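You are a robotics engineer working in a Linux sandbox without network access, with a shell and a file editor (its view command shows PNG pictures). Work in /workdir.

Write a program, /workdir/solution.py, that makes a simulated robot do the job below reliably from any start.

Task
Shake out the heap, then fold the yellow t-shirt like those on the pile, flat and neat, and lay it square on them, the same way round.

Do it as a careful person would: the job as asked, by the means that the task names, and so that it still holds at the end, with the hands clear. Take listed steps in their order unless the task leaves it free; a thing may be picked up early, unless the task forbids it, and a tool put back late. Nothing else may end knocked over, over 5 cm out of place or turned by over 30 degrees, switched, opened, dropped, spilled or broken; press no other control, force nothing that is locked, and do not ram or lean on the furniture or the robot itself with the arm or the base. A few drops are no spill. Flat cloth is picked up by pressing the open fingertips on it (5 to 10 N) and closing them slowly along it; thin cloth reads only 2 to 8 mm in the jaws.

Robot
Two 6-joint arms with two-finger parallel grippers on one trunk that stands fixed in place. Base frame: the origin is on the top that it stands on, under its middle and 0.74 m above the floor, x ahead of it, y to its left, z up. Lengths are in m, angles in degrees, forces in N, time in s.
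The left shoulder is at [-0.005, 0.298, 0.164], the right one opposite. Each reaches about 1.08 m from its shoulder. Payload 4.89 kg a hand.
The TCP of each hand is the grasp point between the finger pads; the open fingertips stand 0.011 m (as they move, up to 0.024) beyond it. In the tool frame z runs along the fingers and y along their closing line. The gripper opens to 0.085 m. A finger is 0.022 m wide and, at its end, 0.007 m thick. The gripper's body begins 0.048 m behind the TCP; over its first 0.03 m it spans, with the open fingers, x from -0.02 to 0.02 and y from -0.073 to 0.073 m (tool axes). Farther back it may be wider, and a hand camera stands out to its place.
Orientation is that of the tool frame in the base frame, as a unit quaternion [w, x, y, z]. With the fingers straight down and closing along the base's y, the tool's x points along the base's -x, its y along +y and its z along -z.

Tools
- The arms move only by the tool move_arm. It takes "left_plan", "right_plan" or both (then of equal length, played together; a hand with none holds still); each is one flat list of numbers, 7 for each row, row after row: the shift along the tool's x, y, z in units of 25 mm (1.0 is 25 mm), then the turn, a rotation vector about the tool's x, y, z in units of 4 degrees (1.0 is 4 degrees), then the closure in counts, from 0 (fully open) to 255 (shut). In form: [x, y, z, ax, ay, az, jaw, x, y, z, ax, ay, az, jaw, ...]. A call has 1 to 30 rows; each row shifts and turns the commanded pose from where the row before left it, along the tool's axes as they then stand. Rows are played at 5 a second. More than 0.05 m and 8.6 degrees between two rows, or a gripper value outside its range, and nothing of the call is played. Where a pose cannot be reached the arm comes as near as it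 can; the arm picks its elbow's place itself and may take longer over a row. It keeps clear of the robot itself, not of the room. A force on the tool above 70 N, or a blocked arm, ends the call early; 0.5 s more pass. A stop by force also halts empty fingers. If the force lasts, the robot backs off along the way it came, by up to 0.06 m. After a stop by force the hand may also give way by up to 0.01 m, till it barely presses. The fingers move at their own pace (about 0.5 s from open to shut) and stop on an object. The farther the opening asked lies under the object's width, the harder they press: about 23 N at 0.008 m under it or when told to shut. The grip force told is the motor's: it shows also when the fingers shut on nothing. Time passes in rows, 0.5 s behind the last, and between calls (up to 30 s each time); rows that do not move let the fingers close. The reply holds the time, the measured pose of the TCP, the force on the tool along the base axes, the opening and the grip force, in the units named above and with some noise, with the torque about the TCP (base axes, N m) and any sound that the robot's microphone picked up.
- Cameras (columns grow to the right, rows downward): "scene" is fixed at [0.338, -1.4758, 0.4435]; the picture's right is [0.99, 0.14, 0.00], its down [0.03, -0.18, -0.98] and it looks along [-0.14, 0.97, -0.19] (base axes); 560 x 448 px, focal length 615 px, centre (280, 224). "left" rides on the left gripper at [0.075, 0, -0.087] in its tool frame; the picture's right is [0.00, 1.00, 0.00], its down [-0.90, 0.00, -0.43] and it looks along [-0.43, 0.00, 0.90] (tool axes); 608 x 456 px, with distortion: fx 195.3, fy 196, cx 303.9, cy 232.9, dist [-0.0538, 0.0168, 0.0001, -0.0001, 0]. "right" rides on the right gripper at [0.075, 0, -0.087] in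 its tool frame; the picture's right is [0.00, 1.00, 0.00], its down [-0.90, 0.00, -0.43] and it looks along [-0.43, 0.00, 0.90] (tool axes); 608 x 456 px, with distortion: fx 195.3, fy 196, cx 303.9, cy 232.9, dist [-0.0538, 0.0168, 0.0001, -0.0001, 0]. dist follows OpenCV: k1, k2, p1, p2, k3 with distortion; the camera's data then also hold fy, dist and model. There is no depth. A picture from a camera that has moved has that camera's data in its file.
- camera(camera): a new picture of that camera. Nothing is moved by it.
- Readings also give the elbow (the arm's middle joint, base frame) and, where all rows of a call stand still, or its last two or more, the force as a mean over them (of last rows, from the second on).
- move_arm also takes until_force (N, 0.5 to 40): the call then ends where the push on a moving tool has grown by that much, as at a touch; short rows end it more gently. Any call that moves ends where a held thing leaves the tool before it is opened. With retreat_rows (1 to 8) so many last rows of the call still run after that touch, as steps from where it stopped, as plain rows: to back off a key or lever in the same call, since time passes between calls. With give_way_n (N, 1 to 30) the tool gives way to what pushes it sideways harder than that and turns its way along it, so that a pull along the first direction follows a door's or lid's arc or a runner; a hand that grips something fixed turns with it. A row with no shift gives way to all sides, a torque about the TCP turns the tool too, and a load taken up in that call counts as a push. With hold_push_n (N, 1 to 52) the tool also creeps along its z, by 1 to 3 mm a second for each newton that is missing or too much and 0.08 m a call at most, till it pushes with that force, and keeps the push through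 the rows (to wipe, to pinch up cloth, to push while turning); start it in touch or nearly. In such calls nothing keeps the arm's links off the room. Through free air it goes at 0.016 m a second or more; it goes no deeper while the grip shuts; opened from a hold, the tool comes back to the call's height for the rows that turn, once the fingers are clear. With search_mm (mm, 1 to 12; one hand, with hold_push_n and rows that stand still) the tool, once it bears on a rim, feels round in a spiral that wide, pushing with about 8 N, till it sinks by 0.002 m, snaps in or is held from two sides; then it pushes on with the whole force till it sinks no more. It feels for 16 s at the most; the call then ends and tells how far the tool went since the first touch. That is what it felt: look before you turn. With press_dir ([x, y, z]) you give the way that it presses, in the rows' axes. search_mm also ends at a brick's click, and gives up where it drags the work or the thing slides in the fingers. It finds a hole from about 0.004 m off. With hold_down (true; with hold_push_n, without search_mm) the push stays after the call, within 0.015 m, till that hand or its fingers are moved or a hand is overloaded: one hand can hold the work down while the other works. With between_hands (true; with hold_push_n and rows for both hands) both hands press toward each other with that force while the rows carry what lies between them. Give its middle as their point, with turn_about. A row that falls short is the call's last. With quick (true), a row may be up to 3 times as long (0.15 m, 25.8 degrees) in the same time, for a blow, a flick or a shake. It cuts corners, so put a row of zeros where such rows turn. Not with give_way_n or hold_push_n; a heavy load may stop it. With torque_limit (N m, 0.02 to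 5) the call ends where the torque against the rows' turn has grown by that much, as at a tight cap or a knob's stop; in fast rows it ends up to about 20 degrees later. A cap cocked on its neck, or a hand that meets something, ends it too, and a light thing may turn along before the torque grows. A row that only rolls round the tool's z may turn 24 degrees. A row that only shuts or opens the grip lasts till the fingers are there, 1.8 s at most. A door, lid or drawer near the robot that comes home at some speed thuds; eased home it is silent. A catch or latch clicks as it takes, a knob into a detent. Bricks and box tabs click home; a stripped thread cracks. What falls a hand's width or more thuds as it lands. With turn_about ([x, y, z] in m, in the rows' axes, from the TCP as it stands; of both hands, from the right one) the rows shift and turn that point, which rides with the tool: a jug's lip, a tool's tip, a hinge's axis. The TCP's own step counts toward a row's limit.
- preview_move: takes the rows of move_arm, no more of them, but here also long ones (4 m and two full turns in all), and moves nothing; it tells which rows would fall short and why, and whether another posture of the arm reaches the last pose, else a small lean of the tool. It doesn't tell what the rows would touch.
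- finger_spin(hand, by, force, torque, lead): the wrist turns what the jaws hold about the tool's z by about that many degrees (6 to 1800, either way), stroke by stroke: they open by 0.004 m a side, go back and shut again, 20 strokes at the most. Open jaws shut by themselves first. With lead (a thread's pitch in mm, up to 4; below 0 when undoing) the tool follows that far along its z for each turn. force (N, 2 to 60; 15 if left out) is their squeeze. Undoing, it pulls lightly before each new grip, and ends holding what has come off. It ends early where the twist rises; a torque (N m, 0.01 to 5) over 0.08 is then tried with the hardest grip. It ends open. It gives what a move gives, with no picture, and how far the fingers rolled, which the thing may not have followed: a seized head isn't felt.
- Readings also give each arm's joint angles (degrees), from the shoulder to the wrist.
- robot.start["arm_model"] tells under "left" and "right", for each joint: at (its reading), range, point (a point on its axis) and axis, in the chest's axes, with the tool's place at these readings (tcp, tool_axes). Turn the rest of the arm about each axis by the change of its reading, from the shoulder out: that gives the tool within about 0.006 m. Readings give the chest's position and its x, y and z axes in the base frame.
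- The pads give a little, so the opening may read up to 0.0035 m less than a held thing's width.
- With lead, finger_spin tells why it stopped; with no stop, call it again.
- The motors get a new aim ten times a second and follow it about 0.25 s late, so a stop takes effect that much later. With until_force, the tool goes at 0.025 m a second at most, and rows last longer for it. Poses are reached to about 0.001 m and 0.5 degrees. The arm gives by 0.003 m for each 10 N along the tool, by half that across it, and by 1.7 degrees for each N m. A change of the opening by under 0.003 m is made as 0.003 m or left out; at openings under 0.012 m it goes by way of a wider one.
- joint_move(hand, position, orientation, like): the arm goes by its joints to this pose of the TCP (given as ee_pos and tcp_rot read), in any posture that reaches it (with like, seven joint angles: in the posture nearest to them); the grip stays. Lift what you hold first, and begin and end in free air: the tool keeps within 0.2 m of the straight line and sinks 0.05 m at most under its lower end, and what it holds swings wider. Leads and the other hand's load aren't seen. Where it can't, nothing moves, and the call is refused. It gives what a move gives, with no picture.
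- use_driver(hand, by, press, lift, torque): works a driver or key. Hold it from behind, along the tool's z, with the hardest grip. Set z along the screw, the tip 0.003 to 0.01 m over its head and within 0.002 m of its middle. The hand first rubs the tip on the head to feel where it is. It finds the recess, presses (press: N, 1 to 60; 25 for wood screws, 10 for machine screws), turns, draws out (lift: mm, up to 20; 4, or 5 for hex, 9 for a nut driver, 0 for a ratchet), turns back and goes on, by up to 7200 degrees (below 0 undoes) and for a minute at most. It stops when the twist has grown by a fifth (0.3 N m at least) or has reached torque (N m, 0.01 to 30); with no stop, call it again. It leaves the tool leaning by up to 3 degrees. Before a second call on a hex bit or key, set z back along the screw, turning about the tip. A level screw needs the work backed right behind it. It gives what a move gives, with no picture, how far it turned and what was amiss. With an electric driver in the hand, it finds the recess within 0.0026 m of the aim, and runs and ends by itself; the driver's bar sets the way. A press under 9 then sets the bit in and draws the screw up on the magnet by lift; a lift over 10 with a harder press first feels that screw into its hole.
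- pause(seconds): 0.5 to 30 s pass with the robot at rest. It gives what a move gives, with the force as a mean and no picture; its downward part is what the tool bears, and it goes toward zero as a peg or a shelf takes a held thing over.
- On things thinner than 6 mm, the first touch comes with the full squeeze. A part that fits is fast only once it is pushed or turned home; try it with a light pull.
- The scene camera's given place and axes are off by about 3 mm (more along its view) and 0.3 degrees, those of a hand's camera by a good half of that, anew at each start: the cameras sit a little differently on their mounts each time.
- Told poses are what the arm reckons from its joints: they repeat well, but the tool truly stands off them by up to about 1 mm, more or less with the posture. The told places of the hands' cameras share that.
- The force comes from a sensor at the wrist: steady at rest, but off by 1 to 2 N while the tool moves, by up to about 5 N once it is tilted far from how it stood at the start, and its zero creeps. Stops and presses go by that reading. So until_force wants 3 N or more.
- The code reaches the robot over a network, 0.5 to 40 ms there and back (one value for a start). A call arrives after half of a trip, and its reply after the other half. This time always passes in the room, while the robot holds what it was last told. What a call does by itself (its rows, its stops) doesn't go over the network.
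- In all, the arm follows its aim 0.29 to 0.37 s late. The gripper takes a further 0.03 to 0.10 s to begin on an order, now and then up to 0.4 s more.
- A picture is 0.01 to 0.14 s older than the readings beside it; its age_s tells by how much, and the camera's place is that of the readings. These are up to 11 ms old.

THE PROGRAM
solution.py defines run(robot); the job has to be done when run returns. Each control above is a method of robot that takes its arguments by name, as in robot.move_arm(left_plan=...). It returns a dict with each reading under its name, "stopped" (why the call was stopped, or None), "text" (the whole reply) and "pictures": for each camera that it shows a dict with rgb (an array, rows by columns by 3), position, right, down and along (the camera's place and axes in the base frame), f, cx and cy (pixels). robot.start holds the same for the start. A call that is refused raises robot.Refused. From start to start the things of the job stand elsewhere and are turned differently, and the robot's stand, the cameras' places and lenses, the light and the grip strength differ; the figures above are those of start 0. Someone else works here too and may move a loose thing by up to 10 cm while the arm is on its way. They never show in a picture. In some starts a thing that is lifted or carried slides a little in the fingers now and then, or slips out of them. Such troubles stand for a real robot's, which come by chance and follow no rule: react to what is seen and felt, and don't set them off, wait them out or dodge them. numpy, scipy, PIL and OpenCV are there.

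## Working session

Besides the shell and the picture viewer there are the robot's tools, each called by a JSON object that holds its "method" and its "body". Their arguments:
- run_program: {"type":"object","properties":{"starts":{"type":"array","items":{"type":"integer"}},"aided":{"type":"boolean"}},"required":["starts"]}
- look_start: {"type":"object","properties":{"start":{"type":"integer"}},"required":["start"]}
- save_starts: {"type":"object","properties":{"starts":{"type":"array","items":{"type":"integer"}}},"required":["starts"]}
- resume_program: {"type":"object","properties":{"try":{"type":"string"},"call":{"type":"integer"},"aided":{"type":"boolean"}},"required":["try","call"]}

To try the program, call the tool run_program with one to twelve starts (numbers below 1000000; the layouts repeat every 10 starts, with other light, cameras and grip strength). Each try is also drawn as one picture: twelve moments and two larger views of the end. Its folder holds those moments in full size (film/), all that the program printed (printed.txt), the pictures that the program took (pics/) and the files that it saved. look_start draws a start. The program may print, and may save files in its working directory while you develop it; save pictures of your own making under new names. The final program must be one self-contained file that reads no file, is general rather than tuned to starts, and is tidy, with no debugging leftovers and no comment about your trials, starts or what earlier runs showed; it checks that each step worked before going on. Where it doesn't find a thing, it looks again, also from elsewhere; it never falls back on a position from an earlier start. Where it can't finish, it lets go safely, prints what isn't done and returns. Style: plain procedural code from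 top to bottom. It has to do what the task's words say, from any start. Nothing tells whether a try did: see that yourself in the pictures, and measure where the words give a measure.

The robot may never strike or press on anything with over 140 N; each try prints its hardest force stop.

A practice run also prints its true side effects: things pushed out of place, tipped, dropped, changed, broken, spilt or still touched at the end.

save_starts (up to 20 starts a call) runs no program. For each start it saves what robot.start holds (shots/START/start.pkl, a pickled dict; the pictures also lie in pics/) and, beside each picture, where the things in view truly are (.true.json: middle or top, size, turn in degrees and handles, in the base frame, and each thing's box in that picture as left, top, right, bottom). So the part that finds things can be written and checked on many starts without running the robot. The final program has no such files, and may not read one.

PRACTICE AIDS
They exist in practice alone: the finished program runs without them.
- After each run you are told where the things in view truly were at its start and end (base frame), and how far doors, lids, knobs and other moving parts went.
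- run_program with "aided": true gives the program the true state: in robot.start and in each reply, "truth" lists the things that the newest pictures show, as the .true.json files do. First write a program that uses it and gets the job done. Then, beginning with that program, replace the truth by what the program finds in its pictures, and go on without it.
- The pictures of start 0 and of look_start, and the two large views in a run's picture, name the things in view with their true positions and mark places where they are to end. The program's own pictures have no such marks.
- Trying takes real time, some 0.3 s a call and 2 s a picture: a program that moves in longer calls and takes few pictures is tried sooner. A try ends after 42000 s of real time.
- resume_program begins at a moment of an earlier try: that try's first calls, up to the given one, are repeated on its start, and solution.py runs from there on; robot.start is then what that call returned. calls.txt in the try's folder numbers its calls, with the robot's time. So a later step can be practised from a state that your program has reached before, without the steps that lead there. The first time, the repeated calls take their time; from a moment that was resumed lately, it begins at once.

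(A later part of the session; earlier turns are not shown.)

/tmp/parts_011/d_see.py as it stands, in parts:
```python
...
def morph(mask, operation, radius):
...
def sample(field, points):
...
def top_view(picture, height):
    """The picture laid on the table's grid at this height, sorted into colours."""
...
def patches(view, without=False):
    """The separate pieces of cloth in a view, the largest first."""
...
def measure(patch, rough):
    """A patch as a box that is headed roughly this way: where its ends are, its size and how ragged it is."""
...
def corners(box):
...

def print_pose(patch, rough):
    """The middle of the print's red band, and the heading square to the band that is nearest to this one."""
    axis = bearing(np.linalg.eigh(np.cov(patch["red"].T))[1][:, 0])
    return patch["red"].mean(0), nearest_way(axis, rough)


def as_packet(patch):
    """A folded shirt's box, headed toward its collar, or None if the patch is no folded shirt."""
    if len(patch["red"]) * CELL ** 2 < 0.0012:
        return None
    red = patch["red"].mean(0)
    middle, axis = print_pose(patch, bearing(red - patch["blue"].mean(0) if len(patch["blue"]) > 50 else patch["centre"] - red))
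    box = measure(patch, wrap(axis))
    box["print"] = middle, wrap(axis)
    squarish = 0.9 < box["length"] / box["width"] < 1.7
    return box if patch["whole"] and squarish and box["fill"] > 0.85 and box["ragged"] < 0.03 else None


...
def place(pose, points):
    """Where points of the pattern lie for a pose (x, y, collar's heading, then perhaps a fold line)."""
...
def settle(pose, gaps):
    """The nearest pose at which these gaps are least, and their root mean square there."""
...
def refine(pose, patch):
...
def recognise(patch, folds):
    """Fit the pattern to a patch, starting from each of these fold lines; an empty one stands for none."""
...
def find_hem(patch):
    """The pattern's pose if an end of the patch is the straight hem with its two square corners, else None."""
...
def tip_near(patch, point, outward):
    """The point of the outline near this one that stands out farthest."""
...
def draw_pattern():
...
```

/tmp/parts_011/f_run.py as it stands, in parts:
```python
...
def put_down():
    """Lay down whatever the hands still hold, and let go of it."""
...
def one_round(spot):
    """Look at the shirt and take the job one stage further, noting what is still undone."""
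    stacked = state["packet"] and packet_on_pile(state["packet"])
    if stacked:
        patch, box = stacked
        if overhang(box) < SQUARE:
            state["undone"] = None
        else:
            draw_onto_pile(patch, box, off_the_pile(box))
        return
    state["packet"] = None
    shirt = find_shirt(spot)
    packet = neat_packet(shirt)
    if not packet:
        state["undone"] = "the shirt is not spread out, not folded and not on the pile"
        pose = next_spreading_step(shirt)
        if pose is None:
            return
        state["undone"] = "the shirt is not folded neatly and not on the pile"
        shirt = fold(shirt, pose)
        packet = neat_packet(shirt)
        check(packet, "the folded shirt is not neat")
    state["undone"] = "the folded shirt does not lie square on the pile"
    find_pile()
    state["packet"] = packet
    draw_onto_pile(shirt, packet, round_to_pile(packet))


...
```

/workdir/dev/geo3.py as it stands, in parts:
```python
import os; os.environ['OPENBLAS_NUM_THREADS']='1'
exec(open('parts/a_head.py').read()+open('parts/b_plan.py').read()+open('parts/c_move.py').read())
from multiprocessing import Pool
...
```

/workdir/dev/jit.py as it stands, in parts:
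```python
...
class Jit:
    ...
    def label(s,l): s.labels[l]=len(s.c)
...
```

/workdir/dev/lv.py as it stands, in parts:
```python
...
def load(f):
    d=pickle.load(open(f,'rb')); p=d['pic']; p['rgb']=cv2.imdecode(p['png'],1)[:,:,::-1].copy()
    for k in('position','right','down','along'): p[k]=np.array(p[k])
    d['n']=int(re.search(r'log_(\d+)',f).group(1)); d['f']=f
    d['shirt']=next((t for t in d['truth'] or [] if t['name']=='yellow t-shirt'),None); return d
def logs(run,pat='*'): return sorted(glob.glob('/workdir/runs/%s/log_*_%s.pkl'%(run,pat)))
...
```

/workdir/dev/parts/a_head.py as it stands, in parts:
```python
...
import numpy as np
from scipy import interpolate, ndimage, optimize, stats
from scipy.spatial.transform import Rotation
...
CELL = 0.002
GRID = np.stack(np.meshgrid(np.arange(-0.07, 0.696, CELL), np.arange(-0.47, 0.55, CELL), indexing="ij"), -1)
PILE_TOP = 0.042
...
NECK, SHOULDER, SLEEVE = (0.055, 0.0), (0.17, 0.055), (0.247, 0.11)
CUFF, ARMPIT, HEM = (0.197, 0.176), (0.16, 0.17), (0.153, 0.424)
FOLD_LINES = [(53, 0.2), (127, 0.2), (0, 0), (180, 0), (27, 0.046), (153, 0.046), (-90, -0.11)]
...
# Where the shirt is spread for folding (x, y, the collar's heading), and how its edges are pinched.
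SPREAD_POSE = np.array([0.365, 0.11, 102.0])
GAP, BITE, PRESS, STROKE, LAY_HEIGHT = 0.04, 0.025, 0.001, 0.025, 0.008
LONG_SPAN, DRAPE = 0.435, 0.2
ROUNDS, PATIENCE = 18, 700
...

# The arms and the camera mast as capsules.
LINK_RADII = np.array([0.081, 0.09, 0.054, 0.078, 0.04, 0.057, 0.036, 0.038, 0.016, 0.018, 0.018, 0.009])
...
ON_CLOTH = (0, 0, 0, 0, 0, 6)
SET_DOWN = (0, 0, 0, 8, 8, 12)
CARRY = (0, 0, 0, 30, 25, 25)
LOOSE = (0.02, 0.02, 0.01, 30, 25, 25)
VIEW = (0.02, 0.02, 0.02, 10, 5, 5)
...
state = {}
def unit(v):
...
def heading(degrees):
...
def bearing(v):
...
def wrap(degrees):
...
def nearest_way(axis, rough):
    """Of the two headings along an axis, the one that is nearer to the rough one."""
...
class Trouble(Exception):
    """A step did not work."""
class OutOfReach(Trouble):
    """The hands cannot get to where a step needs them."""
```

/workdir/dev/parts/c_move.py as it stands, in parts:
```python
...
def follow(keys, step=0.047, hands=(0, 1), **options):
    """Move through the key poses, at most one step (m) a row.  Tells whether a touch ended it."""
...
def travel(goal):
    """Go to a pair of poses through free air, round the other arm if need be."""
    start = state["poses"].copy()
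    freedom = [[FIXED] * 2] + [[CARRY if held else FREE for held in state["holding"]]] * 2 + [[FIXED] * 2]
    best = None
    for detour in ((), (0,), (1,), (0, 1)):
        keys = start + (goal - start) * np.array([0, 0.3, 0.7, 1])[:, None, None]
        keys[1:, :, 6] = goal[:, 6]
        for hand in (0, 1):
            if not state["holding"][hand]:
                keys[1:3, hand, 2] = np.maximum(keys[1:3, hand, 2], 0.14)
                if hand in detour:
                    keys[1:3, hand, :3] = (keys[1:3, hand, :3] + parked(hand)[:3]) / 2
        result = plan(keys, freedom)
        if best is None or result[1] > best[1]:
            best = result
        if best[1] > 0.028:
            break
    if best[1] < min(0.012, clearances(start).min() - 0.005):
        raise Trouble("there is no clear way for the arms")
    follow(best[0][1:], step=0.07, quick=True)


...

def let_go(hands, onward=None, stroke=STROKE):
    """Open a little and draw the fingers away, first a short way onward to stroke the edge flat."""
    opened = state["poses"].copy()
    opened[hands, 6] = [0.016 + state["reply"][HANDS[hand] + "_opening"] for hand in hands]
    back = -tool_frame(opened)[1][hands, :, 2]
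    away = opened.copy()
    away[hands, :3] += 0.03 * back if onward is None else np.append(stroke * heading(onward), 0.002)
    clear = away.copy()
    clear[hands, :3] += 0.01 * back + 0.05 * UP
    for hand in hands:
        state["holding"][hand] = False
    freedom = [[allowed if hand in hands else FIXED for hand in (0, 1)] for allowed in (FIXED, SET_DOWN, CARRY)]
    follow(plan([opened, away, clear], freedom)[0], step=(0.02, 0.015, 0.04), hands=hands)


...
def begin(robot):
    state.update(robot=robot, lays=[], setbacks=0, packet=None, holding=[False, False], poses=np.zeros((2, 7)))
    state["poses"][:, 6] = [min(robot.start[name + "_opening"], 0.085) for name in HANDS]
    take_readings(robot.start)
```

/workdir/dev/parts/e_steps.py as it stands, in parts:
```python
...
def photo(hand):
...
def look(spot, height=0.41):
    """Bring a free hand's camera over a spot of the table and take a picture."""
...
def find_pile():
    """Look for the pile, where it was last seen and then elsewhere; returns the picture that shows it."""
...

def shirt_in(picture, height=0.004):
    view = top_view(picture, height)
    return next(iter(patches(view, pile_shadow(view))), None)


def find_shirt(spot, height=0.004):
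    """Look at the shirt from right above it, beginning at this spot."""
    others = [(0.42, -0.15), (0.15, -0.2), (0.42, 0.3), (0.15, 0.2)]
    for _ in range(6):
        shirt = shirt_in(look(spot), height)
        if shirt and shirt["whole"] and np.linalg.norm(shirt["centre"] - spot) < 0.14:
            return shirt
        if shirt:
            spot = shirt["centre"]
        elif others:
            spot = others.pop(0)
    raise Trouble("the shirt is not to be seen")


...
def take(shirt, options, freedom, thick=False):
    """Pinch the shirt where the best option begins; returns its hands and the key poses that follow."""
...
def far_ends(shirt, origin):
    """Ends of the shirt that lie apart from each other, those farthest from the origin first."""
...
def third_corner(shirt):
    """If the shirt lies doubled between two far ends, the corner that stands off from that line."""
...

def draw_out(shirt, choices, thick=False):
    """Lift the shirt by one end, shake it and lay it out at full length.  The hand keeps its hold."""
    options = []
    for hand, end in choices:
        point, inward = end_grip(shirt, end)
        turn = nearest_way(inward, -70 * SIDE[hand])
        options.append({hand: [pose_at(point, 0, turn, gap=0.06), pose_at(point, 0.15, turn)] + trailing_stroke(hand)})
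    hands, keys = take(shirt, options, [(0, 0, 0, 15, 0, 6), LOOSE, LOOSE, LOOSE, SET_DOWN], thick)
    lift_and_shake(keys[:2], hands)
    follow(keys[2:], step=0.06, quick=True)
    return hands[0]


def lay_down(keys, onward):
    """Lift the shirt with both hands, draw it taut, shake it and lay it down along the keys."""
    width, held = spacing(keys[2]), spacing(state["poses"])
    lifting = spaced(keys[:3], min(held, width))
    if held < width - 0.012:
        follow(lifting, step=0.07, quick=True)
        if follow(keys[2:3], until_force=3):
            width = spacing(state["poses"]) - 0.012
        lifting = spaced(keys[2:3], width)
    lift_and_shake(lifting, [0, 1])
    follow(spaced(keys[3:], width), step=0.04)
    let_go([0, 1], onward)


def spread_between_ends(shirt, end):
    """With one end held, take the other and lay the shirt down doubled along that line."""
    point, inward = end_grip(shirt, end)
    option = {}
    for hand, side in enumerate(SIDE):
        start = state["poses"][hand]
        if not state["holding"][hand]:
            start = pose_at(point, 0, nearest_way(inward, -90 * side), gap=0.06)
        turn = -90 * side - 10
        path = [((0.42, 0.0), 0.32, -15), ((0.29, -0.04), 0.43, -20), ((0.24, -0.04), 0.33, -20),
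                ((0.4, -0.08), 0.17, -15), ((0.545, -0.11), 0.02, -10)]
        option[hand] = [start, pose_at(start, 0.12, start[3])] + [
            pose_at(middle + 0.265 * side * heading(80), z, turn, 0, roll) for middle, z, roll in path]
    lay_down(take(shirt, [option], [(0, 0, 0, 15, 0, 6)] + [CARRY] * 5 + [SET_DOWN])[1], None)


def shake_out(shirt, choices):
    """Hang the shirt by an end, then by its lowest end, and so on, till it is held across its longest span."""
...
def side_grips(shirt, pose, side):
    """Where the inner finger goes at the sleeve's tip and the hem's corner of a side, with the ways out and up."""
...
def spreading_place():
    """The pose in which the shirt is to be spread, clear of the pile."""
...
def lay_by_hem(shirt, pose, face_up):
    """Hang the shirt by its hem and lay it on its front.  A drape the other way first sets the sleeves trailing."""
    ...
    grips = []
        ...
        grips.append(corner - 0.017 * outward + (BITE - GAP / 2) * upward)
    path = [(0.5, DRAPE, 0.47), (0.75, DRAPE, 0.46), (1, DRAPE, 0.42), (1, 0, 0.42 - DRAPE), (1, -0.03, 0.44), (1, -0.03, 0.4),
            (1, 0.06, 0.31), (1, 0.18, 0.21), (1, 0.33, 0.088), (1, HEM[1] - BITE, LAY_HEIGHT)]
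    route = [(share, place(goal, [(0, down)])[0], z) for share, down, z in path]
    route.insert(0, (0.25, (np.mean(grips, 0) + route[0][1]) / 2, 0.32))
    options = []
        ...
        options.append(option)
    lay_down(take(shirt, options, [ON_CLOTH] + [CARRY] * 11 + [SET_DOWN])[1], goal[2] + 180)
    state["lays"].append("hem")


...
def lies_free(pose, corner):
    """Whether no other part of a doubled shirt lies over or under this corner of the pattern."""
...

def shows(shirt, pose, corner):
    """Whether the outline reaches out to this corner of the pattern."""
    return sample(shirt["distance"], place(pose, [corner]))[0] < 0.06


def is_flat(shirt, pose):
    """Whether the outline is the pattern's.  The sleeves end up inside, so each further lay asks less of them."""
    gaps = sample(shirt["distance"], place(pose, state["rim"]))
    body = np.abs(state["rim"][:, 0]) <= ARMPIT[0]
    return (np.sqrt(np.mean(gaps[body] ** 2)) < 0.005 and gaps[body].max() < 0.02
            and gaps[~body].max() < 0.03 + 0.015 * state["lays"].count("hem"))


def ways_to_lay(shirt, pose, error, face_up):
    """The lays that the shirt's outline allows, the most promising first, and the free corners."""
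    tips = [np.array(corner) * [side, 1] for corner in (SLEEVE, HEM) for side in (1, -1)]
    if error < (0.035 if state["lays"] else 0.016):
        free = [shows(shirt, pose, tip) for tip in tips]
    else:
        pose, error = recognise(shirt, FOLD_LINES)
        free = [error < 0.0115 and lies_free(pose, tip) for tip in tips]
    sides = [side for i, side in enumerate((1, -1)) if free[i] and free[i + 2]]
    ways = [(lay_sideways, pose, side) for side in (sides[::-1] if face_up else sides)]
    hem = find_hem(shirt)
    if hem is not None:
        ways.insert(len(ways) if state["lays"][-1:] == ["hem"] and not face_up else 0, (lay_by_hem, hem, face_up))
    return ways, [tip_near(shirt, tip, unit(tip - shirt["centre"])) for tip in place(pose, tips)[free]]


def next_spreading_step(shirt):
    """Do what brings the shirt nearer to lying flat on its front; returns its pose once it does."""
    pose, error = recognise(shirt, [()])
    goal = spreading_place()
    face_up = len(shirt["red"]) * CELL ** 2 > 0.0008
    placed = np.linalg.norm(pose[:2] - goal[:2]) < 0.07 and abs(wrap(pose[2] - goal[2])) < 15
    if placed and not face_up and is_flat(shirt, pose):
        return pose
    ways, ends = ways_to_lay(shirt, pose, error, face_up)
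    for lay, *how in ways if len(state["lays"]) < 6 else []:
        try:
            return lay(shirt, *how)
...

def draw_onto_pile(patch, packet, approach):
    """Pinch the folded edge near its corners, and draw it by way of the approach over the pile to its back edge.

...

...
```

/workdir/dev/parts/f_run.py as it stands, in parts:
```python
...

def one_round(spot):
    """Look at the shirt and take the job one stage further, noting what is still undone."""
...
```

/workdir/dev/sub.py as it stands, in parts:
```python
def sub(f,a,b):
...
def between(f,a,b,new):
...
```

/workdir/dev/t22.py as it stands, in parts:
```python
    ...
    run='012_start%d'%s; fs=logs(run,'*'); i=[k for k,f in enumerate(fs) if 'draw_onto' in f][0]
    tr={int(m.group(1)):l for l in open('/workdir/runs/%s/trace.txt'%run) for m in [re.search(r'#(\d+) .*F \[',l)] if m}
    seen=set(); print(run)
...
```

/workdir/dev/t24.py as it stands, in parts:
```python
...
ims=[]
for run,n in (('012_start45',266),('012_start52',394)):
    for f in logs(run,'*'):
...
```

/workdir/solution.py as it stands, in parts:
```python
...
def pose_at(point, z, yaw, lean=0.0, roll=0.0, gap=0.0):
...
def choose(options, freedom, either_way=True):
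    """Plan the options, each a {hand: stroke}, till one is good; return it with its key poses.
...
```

View /tmp/a.png

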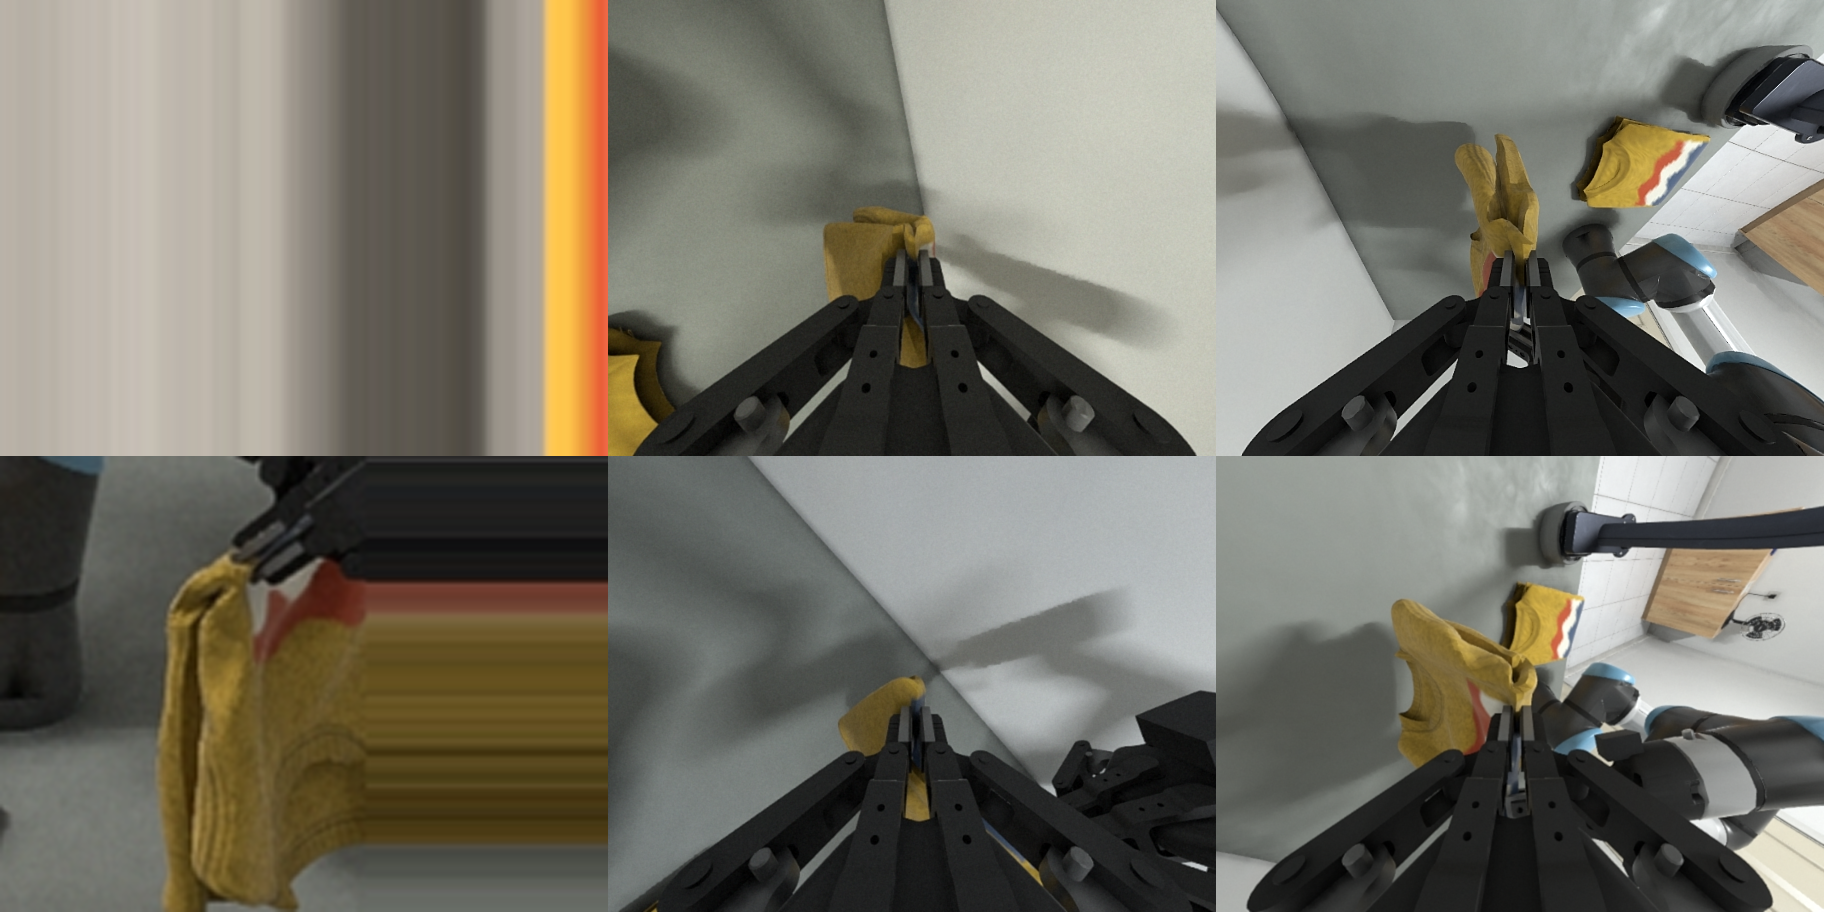

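```bash
cd /workdir/dev; cp -r parts parts_B; cat > ed1.py <<'E'
from sub import *
# ---- head
sub('a_head.py','from scipy import interpolate, ndimage, optimize, stats','from scipy import ndimage, optimize, stats')
between('a_head.py','LONG_SPAN, DRAPE = ','# The arms and the camera mast','''LONG_SPAN = 0.435
ROUNDS, PATIENCE = 40, 650

# The hem's way in a lay: the share of its turn that is done, its distance from the collar's place and its height.
HEM_WAY = [(0.5, 0.2, 0.47), (0.75, 0.2, 0.46), (1, 0.2, 0.42), (1, 0, 0.22), (1, -0.03, 0.44), (1, -0.03, 0.4),
           (1, 0.06, 0.31), (1, 0.18, 0.21), (1, 0.33, 0.088), (1, HEM[1] - BITE, LAY_HEIGHT)]

# For each fold: the cloth that goes into its bend, and the heights at which the two hands let go.
SIDE_FOLDS = {-1: (0.008, (0.02, 0.014)), 1: (0.014, (0.035, 0.014))}
HALF_FOLD = (0.03, (0.022, 0.022))
SIZE_TOLERANCE, ROUNDED_EDGES = 0.023, 0.007

# How the folded shirt is pinched, and the way of its held edge over the pile, in hanging lengths back and up.
PACKET_GAP, PACKET_BITE, PACKET_LEAD = 0.055, 0.01, 0.033
PACKET_LANES = [(0.072, -0.072), (0.055, -0.072), (0.072, -0.055)]
PACKET_WAY = [(-0.25, 1.12), (-0.15, 0.98), (0.32, 0.84), (0.6, 0.6), (0.85, 0.32), (1.0, 0.09)]

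''')
sub('a_head.py','CARRY = (0, 0, 0, 30, 25, 25)\n','SQUARELY = (0, 0, 0, 8, 15, 20)\nCARRY = (0, 0, 0, 30, 25, 25)\n')
sub('a_head.py','''need them."""
''' if False else '''    """The hands cannot get to where a step needs them."""
''','''    """The hands cannot get to where a step needs them."""


def check(good, otherwise):
    if not good:
        raise Trouble(otherwise)
''')
# ---- moving
sub('c_move.py','raise Trouble("there is no clear way for the arms")','raise OutOfReach("there is no clear way for the arms")')
sub('c_move.py','def let_go(hands, onward=None, stroke=STROKE):','def let_go(hands, onward=None):')
sub('c_move.py','np.append(stroke * heading(onward), 0.002)','np.append(STROKE * heading(onward), 0.002)')
sub('c_move.py','state.update(robot=robot, lays=[], setbacks=0, packet=None, holding=[False, False], poses=np.zeros((2, 7)))',
 'state.update(robot=robot, holding=[False, False], poses=np.zeros((2, 7)), spot=None, lays=[], setbacks=0,\n                 spread=None, packet=None, undone="the pile was not found")')
# ---- seeing
between('d_see.py','def print_pose(','def as_packet(','''def print_pose(band, rough):
    """The middle of a print's red band, and the heading square to the band that is nearest to this one."""
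    axis = bearing(np.linalg.eigh(np.cov(band.T))[1][:, 0])
    return band.mean(0), nearest_way(axis, rough)


def whole_bands(view, box):
    """The red bands in a view that show at about the size of the one on this box."""
    labels, count = ndimage.label(morph(view["red"], cv2.MORPH_CLOSE, 0.004))
    bands = [GRID[labels == label] for label in range(1, count + 1)]
    return [band for band in bands if 0.6 < len(band) / len(box["band"]) < 1.5]


def moved_with_print(box, band, rough):
    """Where a box lies, headed roughly this way, if its red band now lies here."""
    old_middle, old_axis = print_pose(box["band"], box["heading"])
    middle, axis = print_pose(band, rough)
    turn = np.array([heading(axis - old_axis), heading(axis - old_axis + 90)])
    return dict(box, band=band, heading=wrap(box["heading"] + axis - old_axis),
                centre=middle + (box["centre"] - old_middle) @ turn, back=middle + (box["back"] - old_middle) @ turn)


''')
between('d_see.py','    middle, axis = print_pose(patch, bearing(red','    squarish =','''    rough = bearing(red - patch["blue"].mean(0) if len(patch["blue"]) > 50 else patch["centre"] - red)
    box = dict(measure(patch, wrap(print_pose(patch["red"], rough)[1])), band=patch["red"])
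''')
# ---- steps
sub('e_steps.py','if follow(keys[2:3], until_force=3):','if follow(keys[2:3], until_force=2.5):')
between('e_steps.py','    path = [(0.5, DRAPE','    route.insert(0','''    route = [(share, place(goal, [(0, down)])[0], z) for share, down, z in HEM_WAY]
''')
sub('e_steps.py','''[ON_CLOTH] + [CARRY] * 11 + [SET_DOWN])[1], goal[2] + 180)
    state["lays"].append("hem")''','''[ON_CLOTH] + [CARRY] * len(route) + [SET_DOWN])[1], goal[2] + 180)
    state["lays"].append("over" if face_up else "hem")''')
between('e_steps.py','def shows(',None,'''def shows(shirt, pose, corner):
    """Whether the outline reaches out to this corner of the pattern, or nearly, as a curled sleeve does."""
    return sample(shirt["distance"], place(pose, [corner]))[0] < (0.08 if corner[1] < ARMPIT[1] else 0.03)


def is_face_up(shirt):
    return len(shirt["red"]) * CELL ** 2 > 0.0008


def flat_pose(shirt):
    """The shirt's pose if it lies flat on its front where it is to be folded, else None.

    The sleeves end up inside, so they may be curled.  Each further lay asks a little less of the neck.
    """
    def gaps(trial, points):
        return sample(shirt["distance"], place(trial, points))

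    if state["lays"][-1:] != ["hem"] or is_face_up(shirt):
        return None
    rim, goal = state["rim"], spreading_place()
    body = rim[(rim[:, 1] > 0.21) | (np.abs(rim[:, 0]) < 0.075)]
    pose, error = settle(refine(goal, shirt)[0], lambda trial: gaps(trial, body))
    across = (shirt["outline"] - pose[:2]) @ heading(pose[2] - 90)
    marks = np.array([NECK, (0.09, 0.017), (0.16, 0.045)])
    placed = np.all(np.abs(pose - goal) < (0.035, 0.06, 12))
    even = gaps(pose, np.vstack([marks, marks * [-1, 1]])).max() < 0.01 + 0.004 * state["lays"].count("hem")
    return pose if placed and even and error < 0.008 and across.min() < -0.2 and across.max() > 0.18 else None


def ways_to_lay(shirt):
    """The lays that the shirt's outline allows, the most promising first, and its free corners."""
    tips = [np.array(corner) * [side, 1] for corner in (SLEEVE, HEM) for side in (1, -1)]
    face_up, hem = is_face_up(shirt), find_hem(shirt)
    pose, error = recognise(shirt, [()])
    is_open = error < (0.03 if state["lays"] else 0.016)
    if is_open:
        free = [shows(shirt, pose, tip) for tip in tips]
        if hem is None and error < 0.02 and free[2] and free[3]:
            hem = pose
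    else:
        pose, error = recognise(shirt, FOLD_LINES)
        free = [error < 0.0115 and lies_free(pose, tip) for tip in tips]
    sides = [side for i, side in enumerate((1, -1)) if free[i] and free[i + 2]]
    ways = [(lay_sideways, pose, side) for side in (sides[::-1] if face_up else sides)]
    if hem is not None:
        # A lay by the hem ends the smoothest.  A sideways one is better at turning over and at freeing a sleeve.
        wanted = face_up and is_open and state["lays"][-1:] != ["side"] or state["lays"][-2:] == ["hem", "hem"]
        ways.insert(int(wanted and (-1 if face_up else 1) in sides), (lay_by_hem, hem, face_up))
    return ways, [tip_near(shirt, tip, unit(tip - shirt["centre"])) for tip in place(pose, tips)[free]]


def spread(shirt):
    """Do what brings the shirt nearer to lying flat on its front."""
    ways, ends = ways_to_lay(shirt)
    for lay, *how in ways if len(state["lays"]) < 7 else []:
        try:
            return lay(shirt, *how)
        except OutOfReach:
            pass
    ends += third_corner(shirt) + far_ends(shirt, shirt["centre"])
    choices = [(hand, end) for end in ends for hand in (0, 1)]
    first = state["setbacks"] % len(choices)
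    shake_out(shirt, choices[first:] + choices[:first])


# ---------------------------------------------------------------- folding

def fold_over(shirt, starts, ends, rise, lean, heights, orders):
    """Pinch the shirt at two points and carry them over in an arc to two others."""
    way = unit((ends - starts).sum(0))
    phases = np.linspace(0, 1, 6)
    strokes = []
    for start, end, height in zip(starts - GAP / 2 * way, ends, heights):
        strokes.append([pose_at(start + (end - start) * (1 - np.cos(np.pi * t)) / 2,
                                rise * np.linalg.norm(end - start) / 2 * np.sin(np.pi * t) + height * t,
                                bearing(way) - 90, -lean * np.clip(1.7 * t - 0.7, 0, 1), gap=GAP) for t in phases])
    options = [dict(zip(order, strokes)) for order in orders]
    follow(take(shirt, options, [ON_CLOTH] + [CARRY] * 4 + [SET_DOWN])[1], step=0.03)
    let_go([0, 1], bearing(way))


def fold_side(shirt, pose, side):
    """Fold a sleeve and its side over the back, along a line that gives the pile's width."""
    allowance, heights = SIDE_FOLDS[side]
    starts = np.array([grip[0] for grip in side_grips(shirt, pose, side)])
    outward = side * heading(pose[2] - 90)
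    beyond = (starts - pose[:2]) @ outward - state["pile"]["width"] / 2
    state["spread"] = pose
    fold_over(shirt, starts, starts - (2 * beyond[:, None] - allowance) * outward, 0.8, 40, heights, [(0, 1)])


def fold_in_half(shirt, strip):
    """Fold the collar down to the hem, so that the front comes up."""
    allowance, heights = HALF_FOLD
    upward, across = heading(strip["heading"]), heading(strip["heading"] + 90)
    lanes = strip["back"] + np.outer([1, -1], across) * (strip["width"] / 2 - 0.02)
    depth = BITE + 0.011
    landing = strip["length"] - 2 * state["pile"]["length"] - allowance + depth
    ends = lanes + landing * upward + 0.005 * across
    fold_over(shirt, lanes + (strip["length"] - depth) * upward, ends, 0.7, 32, heights, [(0, 1), (1, 0)])
    state["spot"] = strip["back"] + 0.1 * upward


def one_side_folded(shirt):
    """The shirt's pose if its first side lies folded over along the right line, else None."""
    line = np.array([180, state["pile"]["width"] / 2])
    pose, error = refine(np.append(state["spread"], line), shirt)
    return pose[:3] if error < 0.013 and np.all(np.abs(pose[3:] - line) < (8, 0.025)) else None


def matches_pile(box, *sizes):
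    return all(abs(box[size] - state["pile"][size] - ROUNDED_EDGES) < SIZE_TOLERANCE for size in sizes)


def neat_strip(shirt):
    """The shirt's box if both of its sides lie folded in to the pile's width, else None."""
    strip = measure(shirt, state["spread"][2])
    straight = strip["ragged"] < 0.02 and abs(strip["length"] - HEM[1]) < 0.035 and not is_face_up(shirt)
    return strip if straight and matches_pile(strip, "width") else None


def neat_packet(shirt):
    """The shirt's box if it lies folded to the size of the pile, else None."""
    packet = as_packet(shirt)
    return packet if packet and packet["ragged"] < 0.02 and matches_pile(packet, "width", "length") else None


def fold(shirt):
    """Make the fold that the shirt is ready for, if any; tells whether there was one."""
    strip = None if state["spread"] is None else neat_strip(shirt)
    folded = None if state["spread"] is None or strip else one_side_folded(shirt)
    flat = flat_pose(shirt)
    try:
        if strip:
            fold_in_half(shirt, strip)
        elif folded is not None:
            fold_side(shirt, folded, 1)
        elif flat is not None:
            fold_side(shirt, flat, -1)
        else:
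            return False
    except OutOfReach:
        return False
    return True


# ---------------------------------------------------------------- stacking

def way_onto_pile(packet):
    """The way of the held edge that sets the hanging end on the pile's, and lays the rest down without sliding.

    Each row holds the edge's middle, its height, the collar's heading and the lean of the hands.
    """
    pile, hanging = state["pile"], packet["length"] - PACKET_LEAD
    return np.array([[*(pile["centre"] + (packet["length"] / 2 - back * hanging) * heading(pile["heading"])),
                      PILE_TOP + up * hanging, pile["heading"], 15 * min(1, 1.5 * up)] for back, up in PACKET_WAY])


def edge_strokes(way, lanes, gap):
    return {hand: [pose_at(row[:2] + lane * heading(row[3] + 90), row[2], row[3] + 90, -row[4], gap=gap) for row in way]
            for hand, lane in enumerate(lanes)}


def follow_pile():
    """With the shirt hanging before it, see by its print whether the pile has been moved."""
    pile = state["pile"]
    for band in whole_bands(top_view(photo(1), PILE_TOP - 0.004), pile):
        moved = moved_with_print(pile, band, pile["heading"])
        if 0.012 < np.linalg.norm(corners(moved) - corners(pile), axis=1).mean() < 0.13:
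            state["pile"] = moved


def stack(patch, packet, height):
    """Lift the folded shirt from this height by its folded edge, let it hang and lay it on the pile."""
    way, onward = way_onto_pile(packet), heading(packet["heading"])
    grip = np.array([*(packet["back"] + PACKET_BITE * onward), height, packet["heading"], 0])
    carry = np.linspace(grip + [*(0.07 * onward), 0.11, 0, 15], way[0], 5)
    carry[1:, 2] = np.minimum(carry[1:, 2] + 0.05, way[0, 2])
    whole = np.vstack([grip, carry, way[1:]])
    options = [edge_strokes(whole, lanes, PACKET_GAP) for lanes in PACKET_LANES]
    keys = take(patch, options, [(0, 0, 0, 3, 3, 3)] + [SQUARELY] * (len(whole) - 1), thick=True)[1]
    follow(keys[:len(carry)], step=0.035)
    lanes = (keys[len(carry) - 1, :, :2] - way[0, :2]) @ heading(way[0, 3] + 90)
    follow_pile()
    way = np.vstack([way[0], way_onto_pile(packet)])
    follow(choose([edge_strokes(way, lanes, 0.0)], [SQUARELY] * len(way))[1][1:], step=0.022)
    let_go([0, 1])


def packet_on_pile(packet):
    """Look at the pile; returns the patch there, the box of the folded shirt on it and whether that lies square.

    Returns None if much of the shirt lies beside the pile.
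    """
    pile = state["pile"]
    picture = look(pile["centre"], 0.35)
    beside = shirt_in(picture)
    if beside and beside["area"] > 0.013:
        return None
    view = top_view(picture, PILE_TOP + 0.012)
    bands = whole_bands(view, packet)
    check(bands, "the folded shirt is not to be seen on the pile")
    box = moved_with_print(packet, max(bands, key=lambda band: band.mean(0) @ heading(pile["heading"])), pile["heading"])
    patch = min(patches(view), key=lambda patch: np.linalg.norm(patch["centre"] - box["centre"]))
    together = measure(patch, pile["heading"])
    return patch, box, matches_pile(together, "width", "length") and abs(wrap(box["heading"] - pile["heading"])) < 9
''')
between('f_run.py','def one_round(',None,'''def one_round():
    """Look at the shirt and take the job one step further, noting what is still undone."""
    stacked = state["packet"] and packet_on_pile(state["packet"])
    if stacked:
        patch, box, square = stacked
        if square:
            state["undone"] = None
        else:
            stack(patch, box, PILE_TOP)
        return
    spot, state["spot"] = state["spot"], WORK_SPOT
    shirt = find_shirt(spot)
    state["packet"] = neat_packet(shirt)
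    if state["packet"]:
        state["undone"] = "the folded shirt does not lie square on the pile"
        find_pile()
        stack(shirt, state["packet"], 0.0)
        return
    state["undone"] = "the shirt is not folded and not on the pile"
    if not fold(shirt):
        state.update(spread=None, undone="the shirt is not spread out, not folded and not on the pile")
        check(state["reply"]["clock"] < PATIENCE, "there is no time left to spread the shirt")
        spread(shirt)


def run(robot):
    begin(robot)
    draw_pattern()
    for _ in range(ROUNDS):
        try:
            put_down()
            if state["spot"] is None:
                heap = shirt_in(find_pile(), 0.02)
                state["spot"] = heap["centre"] if heap else WORK_SPOT
            one_round()
        except (Trouble, robot.Refused) as trouble:
            print("A step failed:", trouble)
            state["setbacks"] += 1
            if state["reply"]["clock"] > PATIENCE:
                break
        if not state["undone"]:
            return
    try:
        put_down()
    except (Trouble, robot.Refused) as trouble:
        print("While letting go:", trouble)
    print("Not done:", state["undone"])
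''')
sub('a_head.py','SPREAD_POSE = np.array([0.365, 0.11, 102.0])\n','SPREAD_POSE, WORK_SPOT = np.array([0.365, 0.11, 102.0]), (0.41, -0.1)\n')
sub('e_steps.py','def shirt_in(picture, height=0.004):','def shirt_in(picture, height=0.005):')
sub('e_steps.py','def find_shirt(spot, height=0.004):','def find_shirt(spot):')
sub('e_steps.py','shirt = shirt_in(look(spot), height)','shirt = shirt_in(look(spot))')
E
python ed1.py && ./build.sh && python -c "
import ast;ast.parse(open('/workdir/solution.py').read())"; grep -n "DRAPE\|\"print\"\|SQUARE\b" parts/*; cat g5.py | head -20
```

```text
1178 ../solution.py
from ex import *
import json
piles=np.array([(0.09,0.182,-5),(0.097,0.211,12),(0.099,0.179,13),(0.109,0.188,-3),(0.117,0.197,18),(0.122,0.216,14),(0.123,0.176,9),(0.123,0.204,-3),(0.125,0.206,-17),(0.13,0.205,-17),(0.148,0.191,-21),(0.151,0.176,-15),(0.085,0.22,-20),(0.085,0.17,20)])
names=['far','near','rad','wr','spin','mast','own','wall','table']; names=['L'+n for n in names]+['R'+n for n in names]+['b%d'%i for i in range(12)]
def best(p,along,half,z,tilt,swap=False):
    f,n=heading(p[2]),heading(p[2]+90); pts=[p[:2]+along*f+s*half*n for s in((-1,1) if swap else (1,-1))]; R=[]
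    for a in(90,-90):
        for b in(90,-90):
            for l0 in(-1,0,1):
              for l1 in(-1,0,1):
                key=[pose_at(pts[0],z,p[2]+a,l0*tilt/2,gap=0.02),pose_at(pts[1],z,p[2]+b,l1*tilt/2,gap=0.02)]
                k,room,cost=plan([key,key],[[(0,0,0,8,tilt/2,tilt/2)]*2]*2,0.025); R.append((cost,room,k[0]))
    c,room,k=min(R,key=lambda r:r[0]); return room,k,names[clearances(k).argmin()]
if __name__=='__main__':
  for p in piles:
    print(p)
    for label,a in(('back',(-0.09,0.065,0.06,30)),('front',(0.09,0.07,0.06,20)),('high',(-0.1,0.07,0.26,30))):
        room,k,n=best(p,*a); print('   ',label,'%.3f'%room,n,k[:,3:6].round().ravel())
```

```bash
cd /workdir/dev; cat > ed2.py <<'E'
from sub import *
sub('f_run.py','''        else:
            stack(patch, box, PILE_TOP)
        return
    spot, state["spot"] = state["spot"], WORK_SPOT
    shirt = find_shirt(spot)
    state["packet"] = neat_packet(shirt)
    if state["packet"]:
        state["undone"] = "the folded shirt does not lie square on the pile"
        find_pile()
        stack(shirt, state["packet"], 0.0)
        return
''','''        else:
            stack(patch, box, PILE_TOP)
        return
    spot = state["spot"]
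    state.update(spot=WORK_SPOT, packet=None)
    shirt = find_shirt(spot)
    packet = neat_packet(shirt)
    if packet:
        state["undone"] = "the folded shirt does not lie square on the pile"
        find_pile()
        stack(shirt, packet, 0.0)
        return
''')
sub('e_steps.py','''    follow_pile()
    way = np''','''    state["packet"] = packet
    follow_pile()
    way = np''')
E
python ed2.py; cat > t25.py <<'E'
from lv import *
import ex
from ex import *
draw_pattern()
def pile_of(run):
    d=load(logs(run,'look_*')[0]); 
    for f in logs(run,'look_*')[:2]:
        b=[b for b in map(as_packet,patches(top_view(load(f)['pic'],PILE_TOP-0.004))) if b]
        if b: return b[0]
def one(run):
    out=[run]; tr=open('/workdir/runs/%s/trace.txt'%run).read().split('\n'); steps={}
    for l in tr:
        m=re.search(r'#(\d+) +>> (\w+)(.*)',l)
        if m: steps[int(m.group(1))]=m.group(2)+(' up' if m.group(3).endswith('1.0') and 'hem' in m.group(2) else '')
    state.update(pile=pile_of(run),lays=[],spread=None); pk=None
    for f in logs(run,'look_*')[2:]:
        d=load(f); n=d['n']; prev=[steps[k] for k in steps if k<n][-1:]; prev=prev[0] if prev else ''
        if 'draw_out' in prev or not prev: continue
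        if 'draw_onto' in prev:
            ex.look=lambda *a:d['pic']
            try: r=packet_on_pile(pk)
            except Trouble as e: r=None; out.append(str(e))
            if r: t=measure(r[0],state['pile']['heading']); out.append('  #%d onpile %s %.0f together %.3f %.3f %s'%(n,r[1]['centre']-state['pile']['centre'],r[1]['heading']-state['pile']['heading'],t['length'],t['width'],r[2]))
            continue
        if d['pic']['position'][0]<0.3: continue
        sh=shirt_in(d['pic'])
        if not sh or not sh['whole']: continue
        s='  #%d after %s: '%(n,prev)
        if prev=='fold_over':
            st=measure(sh,state['spread'][2]); line=np.array([180,state['pile']['width']/2]); p,e=refine(np.append(state['spread'],line),sh)
            s+='side %s (%.1f mm %s) strip %s (%.3f %.3f %.3f) packet %s'%(one_side_folded(sh) is not None,e*1000,p[3:],bool(neat_strip(sh)),st['length'],st['width'],st['ragged'],bool(neat_packet(sh)))
            if as_packet(sh): pk=as_packet(sh); s+=' (%.3f %.3f %.3f)'%(pk['length'],pk['width'],pk['ragged'])
            if one_side_folded(sh) is not None: state['spread']=one_side_folded(sh)
        else:
            state['lays']={'spread_between_ends':[],'lay_sideways':['side'],'lay_by_hem':['hem'],'lay_by_hem up':['hem']}[prev]
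            fl=flat_pose(sh); state['spread']=recognise(sh,[()])[0]
            s+='FLAT' if fl is not None else ''
            s+=' '+' '.join(w[0].__name__+'(%s)'%w[2] for w in ways_to_lay(sh)[0])+(' up' if is_face_up(sh) else '')
        out.append(s)
    print('\n'.join(out),flush=True)
Pool(2).map(one,[r.split('/')[-1] for r in sorted(glob.glob('/workdir/runs/012_*'))],1)
for run,n in (('012_start45',268),('012_start52',396)):
    d=load([f for f in logs(run,'*') if 'log_%d'%n in f][0]); state['pile']=p0=pile_of(run); ex.photo=lambda h:d['pic']; follow_pile()
    t0=[t for t in load(logs(run,'look_*')[0])['truth'] if t['name'].startswith('folded')][0]; t=[t for t in d['truth'] if t['name'].startswith('folded')][0]
    print(run,'seen',state['pile']['centre']-p0['centre'],state['pile']['heading']-p0['heading'],'true',np.subtract(t['centre'],t0['centre']),t['yaw']-t0['yaw'],[len(b)/len(p0['band']) for b in whole_bands(top_view(d['pic'],0.038),p0)])
E
python t25.py 2>&1 | sed 's/lay_by_//g; s/lay_//g; s/spread_between_//'
```

```text
012_start42
  #100 after ends:  hem(False) sideways(1) sideways(-1)
  #126 after hem: FLAT hem(False) sideways(1) sideways(-1)
  #148 after sideways:  hem(False) sideways(1) sideways(-1)
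  #174 after hem:  hem(False) sideways(1) sideways(-1)
  #196 after sideways:  hem(False) sideways(1) sideways(-1)
  #222 after hem: FLAT hem(False) sideways(1) sideways(-1)
  #244 after sideways:  hem(False) sideways(1) sideways(-1)
  #338 after ends:  sideways(-1)
  #368 after sideways:   up
012_start43
  #78 after ends:  sideways(-1) up
  #108 after sideways:  
  #130 after sideways:  sideways(1)
  #152 after sideways:  hem(False) sideways(1) sideways(-1)
  #174 after sideways:  hem(False) sideways(1) sideways(-1)
  #204 after sideways:  hem(False) sideways(1) sideways(-1)
  #226 after sideways:  hem(False) sideways(1) sideways(-1)
  #276 after ends:  sideways(-1)
  #306 after sideways:  hem(True) sideways(1) up
  #332 after hem up:  hem(False) sideways(1) sideways(-1)
  #362 after sideways:  hem(False) sideways(1) sideways(-1)
012_start45
  #100 after ends:  hem(False) sideways(1) sideways(-1)
  #134 after hem: FLAT hem(False) sideways(1) sideways(-1)
  #164 after sideways:  hem(False) sideways(1) sideways(-1)
  #182 after fold_over: side True (2.8 mm [177.65    0.108]) strip False (0.430 0.261 0.076) packet False
  #200 after fold_over: side False (12.1 mm [175.203  -0.004]) strip True (0.435 0.195 0.008) packet False
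  #218 after fold_over: side False (56.4 mm [193.193  -0.03 ]) strip False (0.211 0.203 0.008) packet True (0.217 0.203 0.005)
  #245 onpile [-0.027 -0.006] -1 together 0.219 0.200 True
  #278 onpile [-0.026 -0.004] -4 together 0.284 0.217 False
012_start44
  #78 after ends:  sideways(1)
  #108 after sideways:  
  #201 after ends:  
  #203 after ends:  
  #277 after ends:  hem(False) sideways(1) sideways(-1)
  #303 after hem:  sideways(-1) hem(True) sideways(1) up
  #329 after hem up:  hem(False) sideways(1) sideways(-1)
012_start46
  #78 after ends:  sideways(-1)
  #108 after sideways:  hem(True) sideways(-1) sideways(1) up
  #134 after hem up: FLAT hem(False) sideways(1) sideways(-1)
  #156 after sideways:  hem(True) sideways(-1) sideways(1) up
  #182 after hem up:  hem(False) sideways(1) sideways(-1)
  #204 after sideways:  hem(False) sideways(1) sideways(-1)
  #222 after fold_over: side True (4.7 mm [182.557   0.069]) strip False (0.422 0.250 0.048) packet False
  #240 after fold_over: side False (16.9 mm [181.876   0.013]) strip True (0.426 0.177 0.014) packet False
  #258 after fold_over: side False (58.4 mm [178.814   0.004]) strip False (0.207 0.187 0.006) packet True (0.210 0.187 0.003)
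  #285 onpile [-0.007 -0.002] -1 together 0.229 0.185 True
012_start48
  #77 after ends:  
  #149 after ends:  sideways(-1)
  #179 after sideways:  hem(False) sideways(1) sideways(-1)
  #213 after hem: FLAT hem(False) sideways(1) sideways(-1)
  #231 after fold_over: side True (3.6 mm [178.937   0.108]) strip False (0.427 0.265 0.063) packet False
  #249 after fold_over: side False (12.0 mm [185.214   0.006]) strip True (0.432 0.203 0.014) packet False
  #273 after fold_over: side False (51.8 mm [171.437   0.028]) strip False (0.237 0.214 0.009) packet False (0.244 0.214 0.004)
  #300 onpile [-0.018  0.014] 1 together 0.222 0.208 True
  #321 onpile [-0.012 -0.008] -9 together 0.263 0.186 False
012_start47
  #78 after ends:  hem(False) sideways(1) sideways(-1)
  #104 after hem:  hem(False) sideways(1) sideways(-1)
  #126 after sideways:  hem(False) sideways(1) sideways(-1)
  #144 after fold_over: side True (2.9 mm [182.179   0.09 ]) strip False (0.437 0.261 0.075) packet False
  #162 after fold_over: side False (13.8 mm [184.538   0.016]) strip True (0.438 0.200 0.004) packet False
  #164 after fold_over: side False (13.5 mm [185.532   0.011]) strip True (0.438 0.201 0.004) packet False
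  #236 after ends:  sideways(-1)
  #266 after sideways:  hem(True) sideways(-1) sideways(1) up
  #296 after sideways:  hem(False) sideways(1) sideways(-1)
  #322 after hem:  hem(False) sideways(1) sideways(-1)
  #344 after sideways:  hem(False) sideways(1) sideways(-1)
012_start49
  #56 after ends:  hem(False) sideways(1) sideways(-1)
  #82 after hem: FLAT hem(False) sideways(1) sideways(-1)
  #104 after sideways:  hem(False) sideways(1) sideways(-1)
  #130 after hem: FLAT hem(False) sideways(1) sideways(-1)
  #152 after sideways:  hem(False) sideways(1) sideways(-1)
  #200 after sideways:  hem(False) sideways(1) sideways(-1)
  #250 after ends:  hem(False) sideways(1) sideways(-1)
  #276 after hem:  sideways(-1) hem(True) sideways(1) up
  #302 after hem up: FLAT hem(False) sideways(1) sideways(-1)
  #324 after sideways:  hem(False) sideways(1) sideways(-1)
  #350 after hem:  hem(False) sideways(1) sideways(-1)
012_start50
  #100 after ends:  hem(False) sideways(1) sideways(-1)
  #126 after hem:  hem(False) sideways(1) sideways(-1)
  #156 after sideways:  hem(False) sideways(1) sideways(-1)
  #174 after fold_over: side True (3.1 mm [180.63    0.098]) strip False (0.423 0.268 0.066) packet False
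  #176 after fold_over: side True (3.1 mm [180.681   0.097]) strip False (0.422 0.268 0.066) packet False
  #248 after ends:  sideways(1)
  #278 after sideways:  hem(True) sideways(-1) sideways(1) up
  #304 after hem up: FLAT hem(False) sideways(1) sideways(-1)
  #326 after sideways:  hem(True) sideways(-1) sideways(1) up
  #352 after hem up:  hem(False) sideways(1)
  #378 after hem: FLAT hem(False) sideways(1) sideways(-1)
  #396 after fold_over: side True (7.1 mm [183.984   0.075]) strip False (0.435 0.259 0.035) packet False
  #414 after fold_over: side False (15.4 mm [176.139  -0.015]) strip True (0.437 0.194 0.009) packet False
  #438 after fold_over: side False (57.1 mm [183.053  -0.018]) strip False (0.224 0.197 0.004) packet True (0.224 0.198 0.003)
the folded shirt is not to be seen on the pile
the folded shirt is not to be seen on the pile
012_start52
  #78 after ends:  hem(False) sideways(1) sideways(-1)
  #112 after hem:  hem(False) sideways(1) sideways(-1)
  #134 after sideways:  hem(False) sideways(1) sideways(-1)
  #152 after fold_over: side True (3.8 mm [180.392   0.097]) strip False (0.438 0.262 0.074) packet False
  #170 after fold_over: side False (13.6 mm [185.254   0.012]) strip True (0.436 0.201 0.007) packet False
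  #172 after fold_over: side False (13.2 mm [185.694   0.009]) strip True (0.437 0.201 0.007) packet False
  #244 after ends:  sideways(-1)
  #274 after sideways:  hem(True) sideways(-1) sideways(1) up
  #300 after hem up: FLAT hem(False) sideways(1) sideways(-1)
  #318 after fold_over: side True (2.8 mm [180.929   0.09 ]) strip False (0.431 0.254 0.075) packet False
  #336 after fold_over: side False (14.2 mm [176.036  -0.015]) strip True (0.432 0.195 0.006) packet False
  #354 after fold_over: side False (54.6 mm [212.347  -0.09 ]) strip False (0.215 0.201 0.008) packet True (0.220 0.201 0.006)
  #381 onpile [-0.019 -0.009] -2 together 0.252 0.201 False
  #406 onpile [-0.007  0.002] -0 together 0.265 0.201 False
012_start53
  #78 after ends:  
  #130 after ends:  sideways(1)
  #152 after sideways:  hem(False) sideways(1) sideways(-1)
  #188 after hem:  hem(False) sideways(1) sideways(-1)
  #210 after sideways:  hem(False) sideways(1) sideways(-1)
  #228 after fold_over: side True (3.8 mm [182.268   0.094]) strip False (0.429 0.266 0.048) packet False
  #246 after fold_over: side False (14.9 mm [172.508  -0.007]) strip True (0.434 0.198 0.008) packet False
  #264 after fold_over: side False (49.2 mm [234.795  -0.154]) strip False (0.217 0.215 0.005) packet False (0.219 0.215 0.004)
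  #291 onpile [-0.037 -0.004] -6 together 0.214 0.210 False
the folded shirt is not to be seen on the pile
012_start51
  #78 after ends:  hem(False) sideways(1) sideways(-1)
  #112 after hem: FLAT hem(False) sideways(1) sideways(-1)
  #130 after fold_over: side True (4.9 mm [180.153   0.085]) strip False (0.434 0.251 0.054) packet False
  #148 after fold_over: side False (13.5 mm [183.702   0.017]) strip True (0.435 0.198 0.006) packet False
  #168 after fold_over: side False (13.0 mm [175.476  -0.01 ]) strip True (0.429 0.200 0.009) packet False
  #170 after sideways:  sideways(-1)
  #172 after sideways:  sideways(-1)
  #174 after sideways:  sideways(-1)
  #176 after sideways:  sideways(-1)
  #178 after sideways:  sideways(-1)
  #180 after sideways:  sideways(-1)
  #182 after sideways:  sideways(-1)
  #184 after sideways:  sideways(-1)
  #186 after sideways:  sideways(-1)
  #188 after sideways:  sideways(-1)
  #190 after sideways:  sideways(-1)
  #192 after sideways:  sideways(-1)
  #194 after sideways:  sideways(-1)
  #196 after sideways:  sideways(-1)
012_start45 seen [-0.031 -0.011] -1.3962175410320086 true [-0.038 -0.009  0.   ] -1.0 [0.8927335640138409]
012_start52 seen [-0.048 -0.004] -8.238182315813441 true [-0.058  0.003  0.   ] -8.0 [0.7528473804100227, 1.184510250569476]
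```

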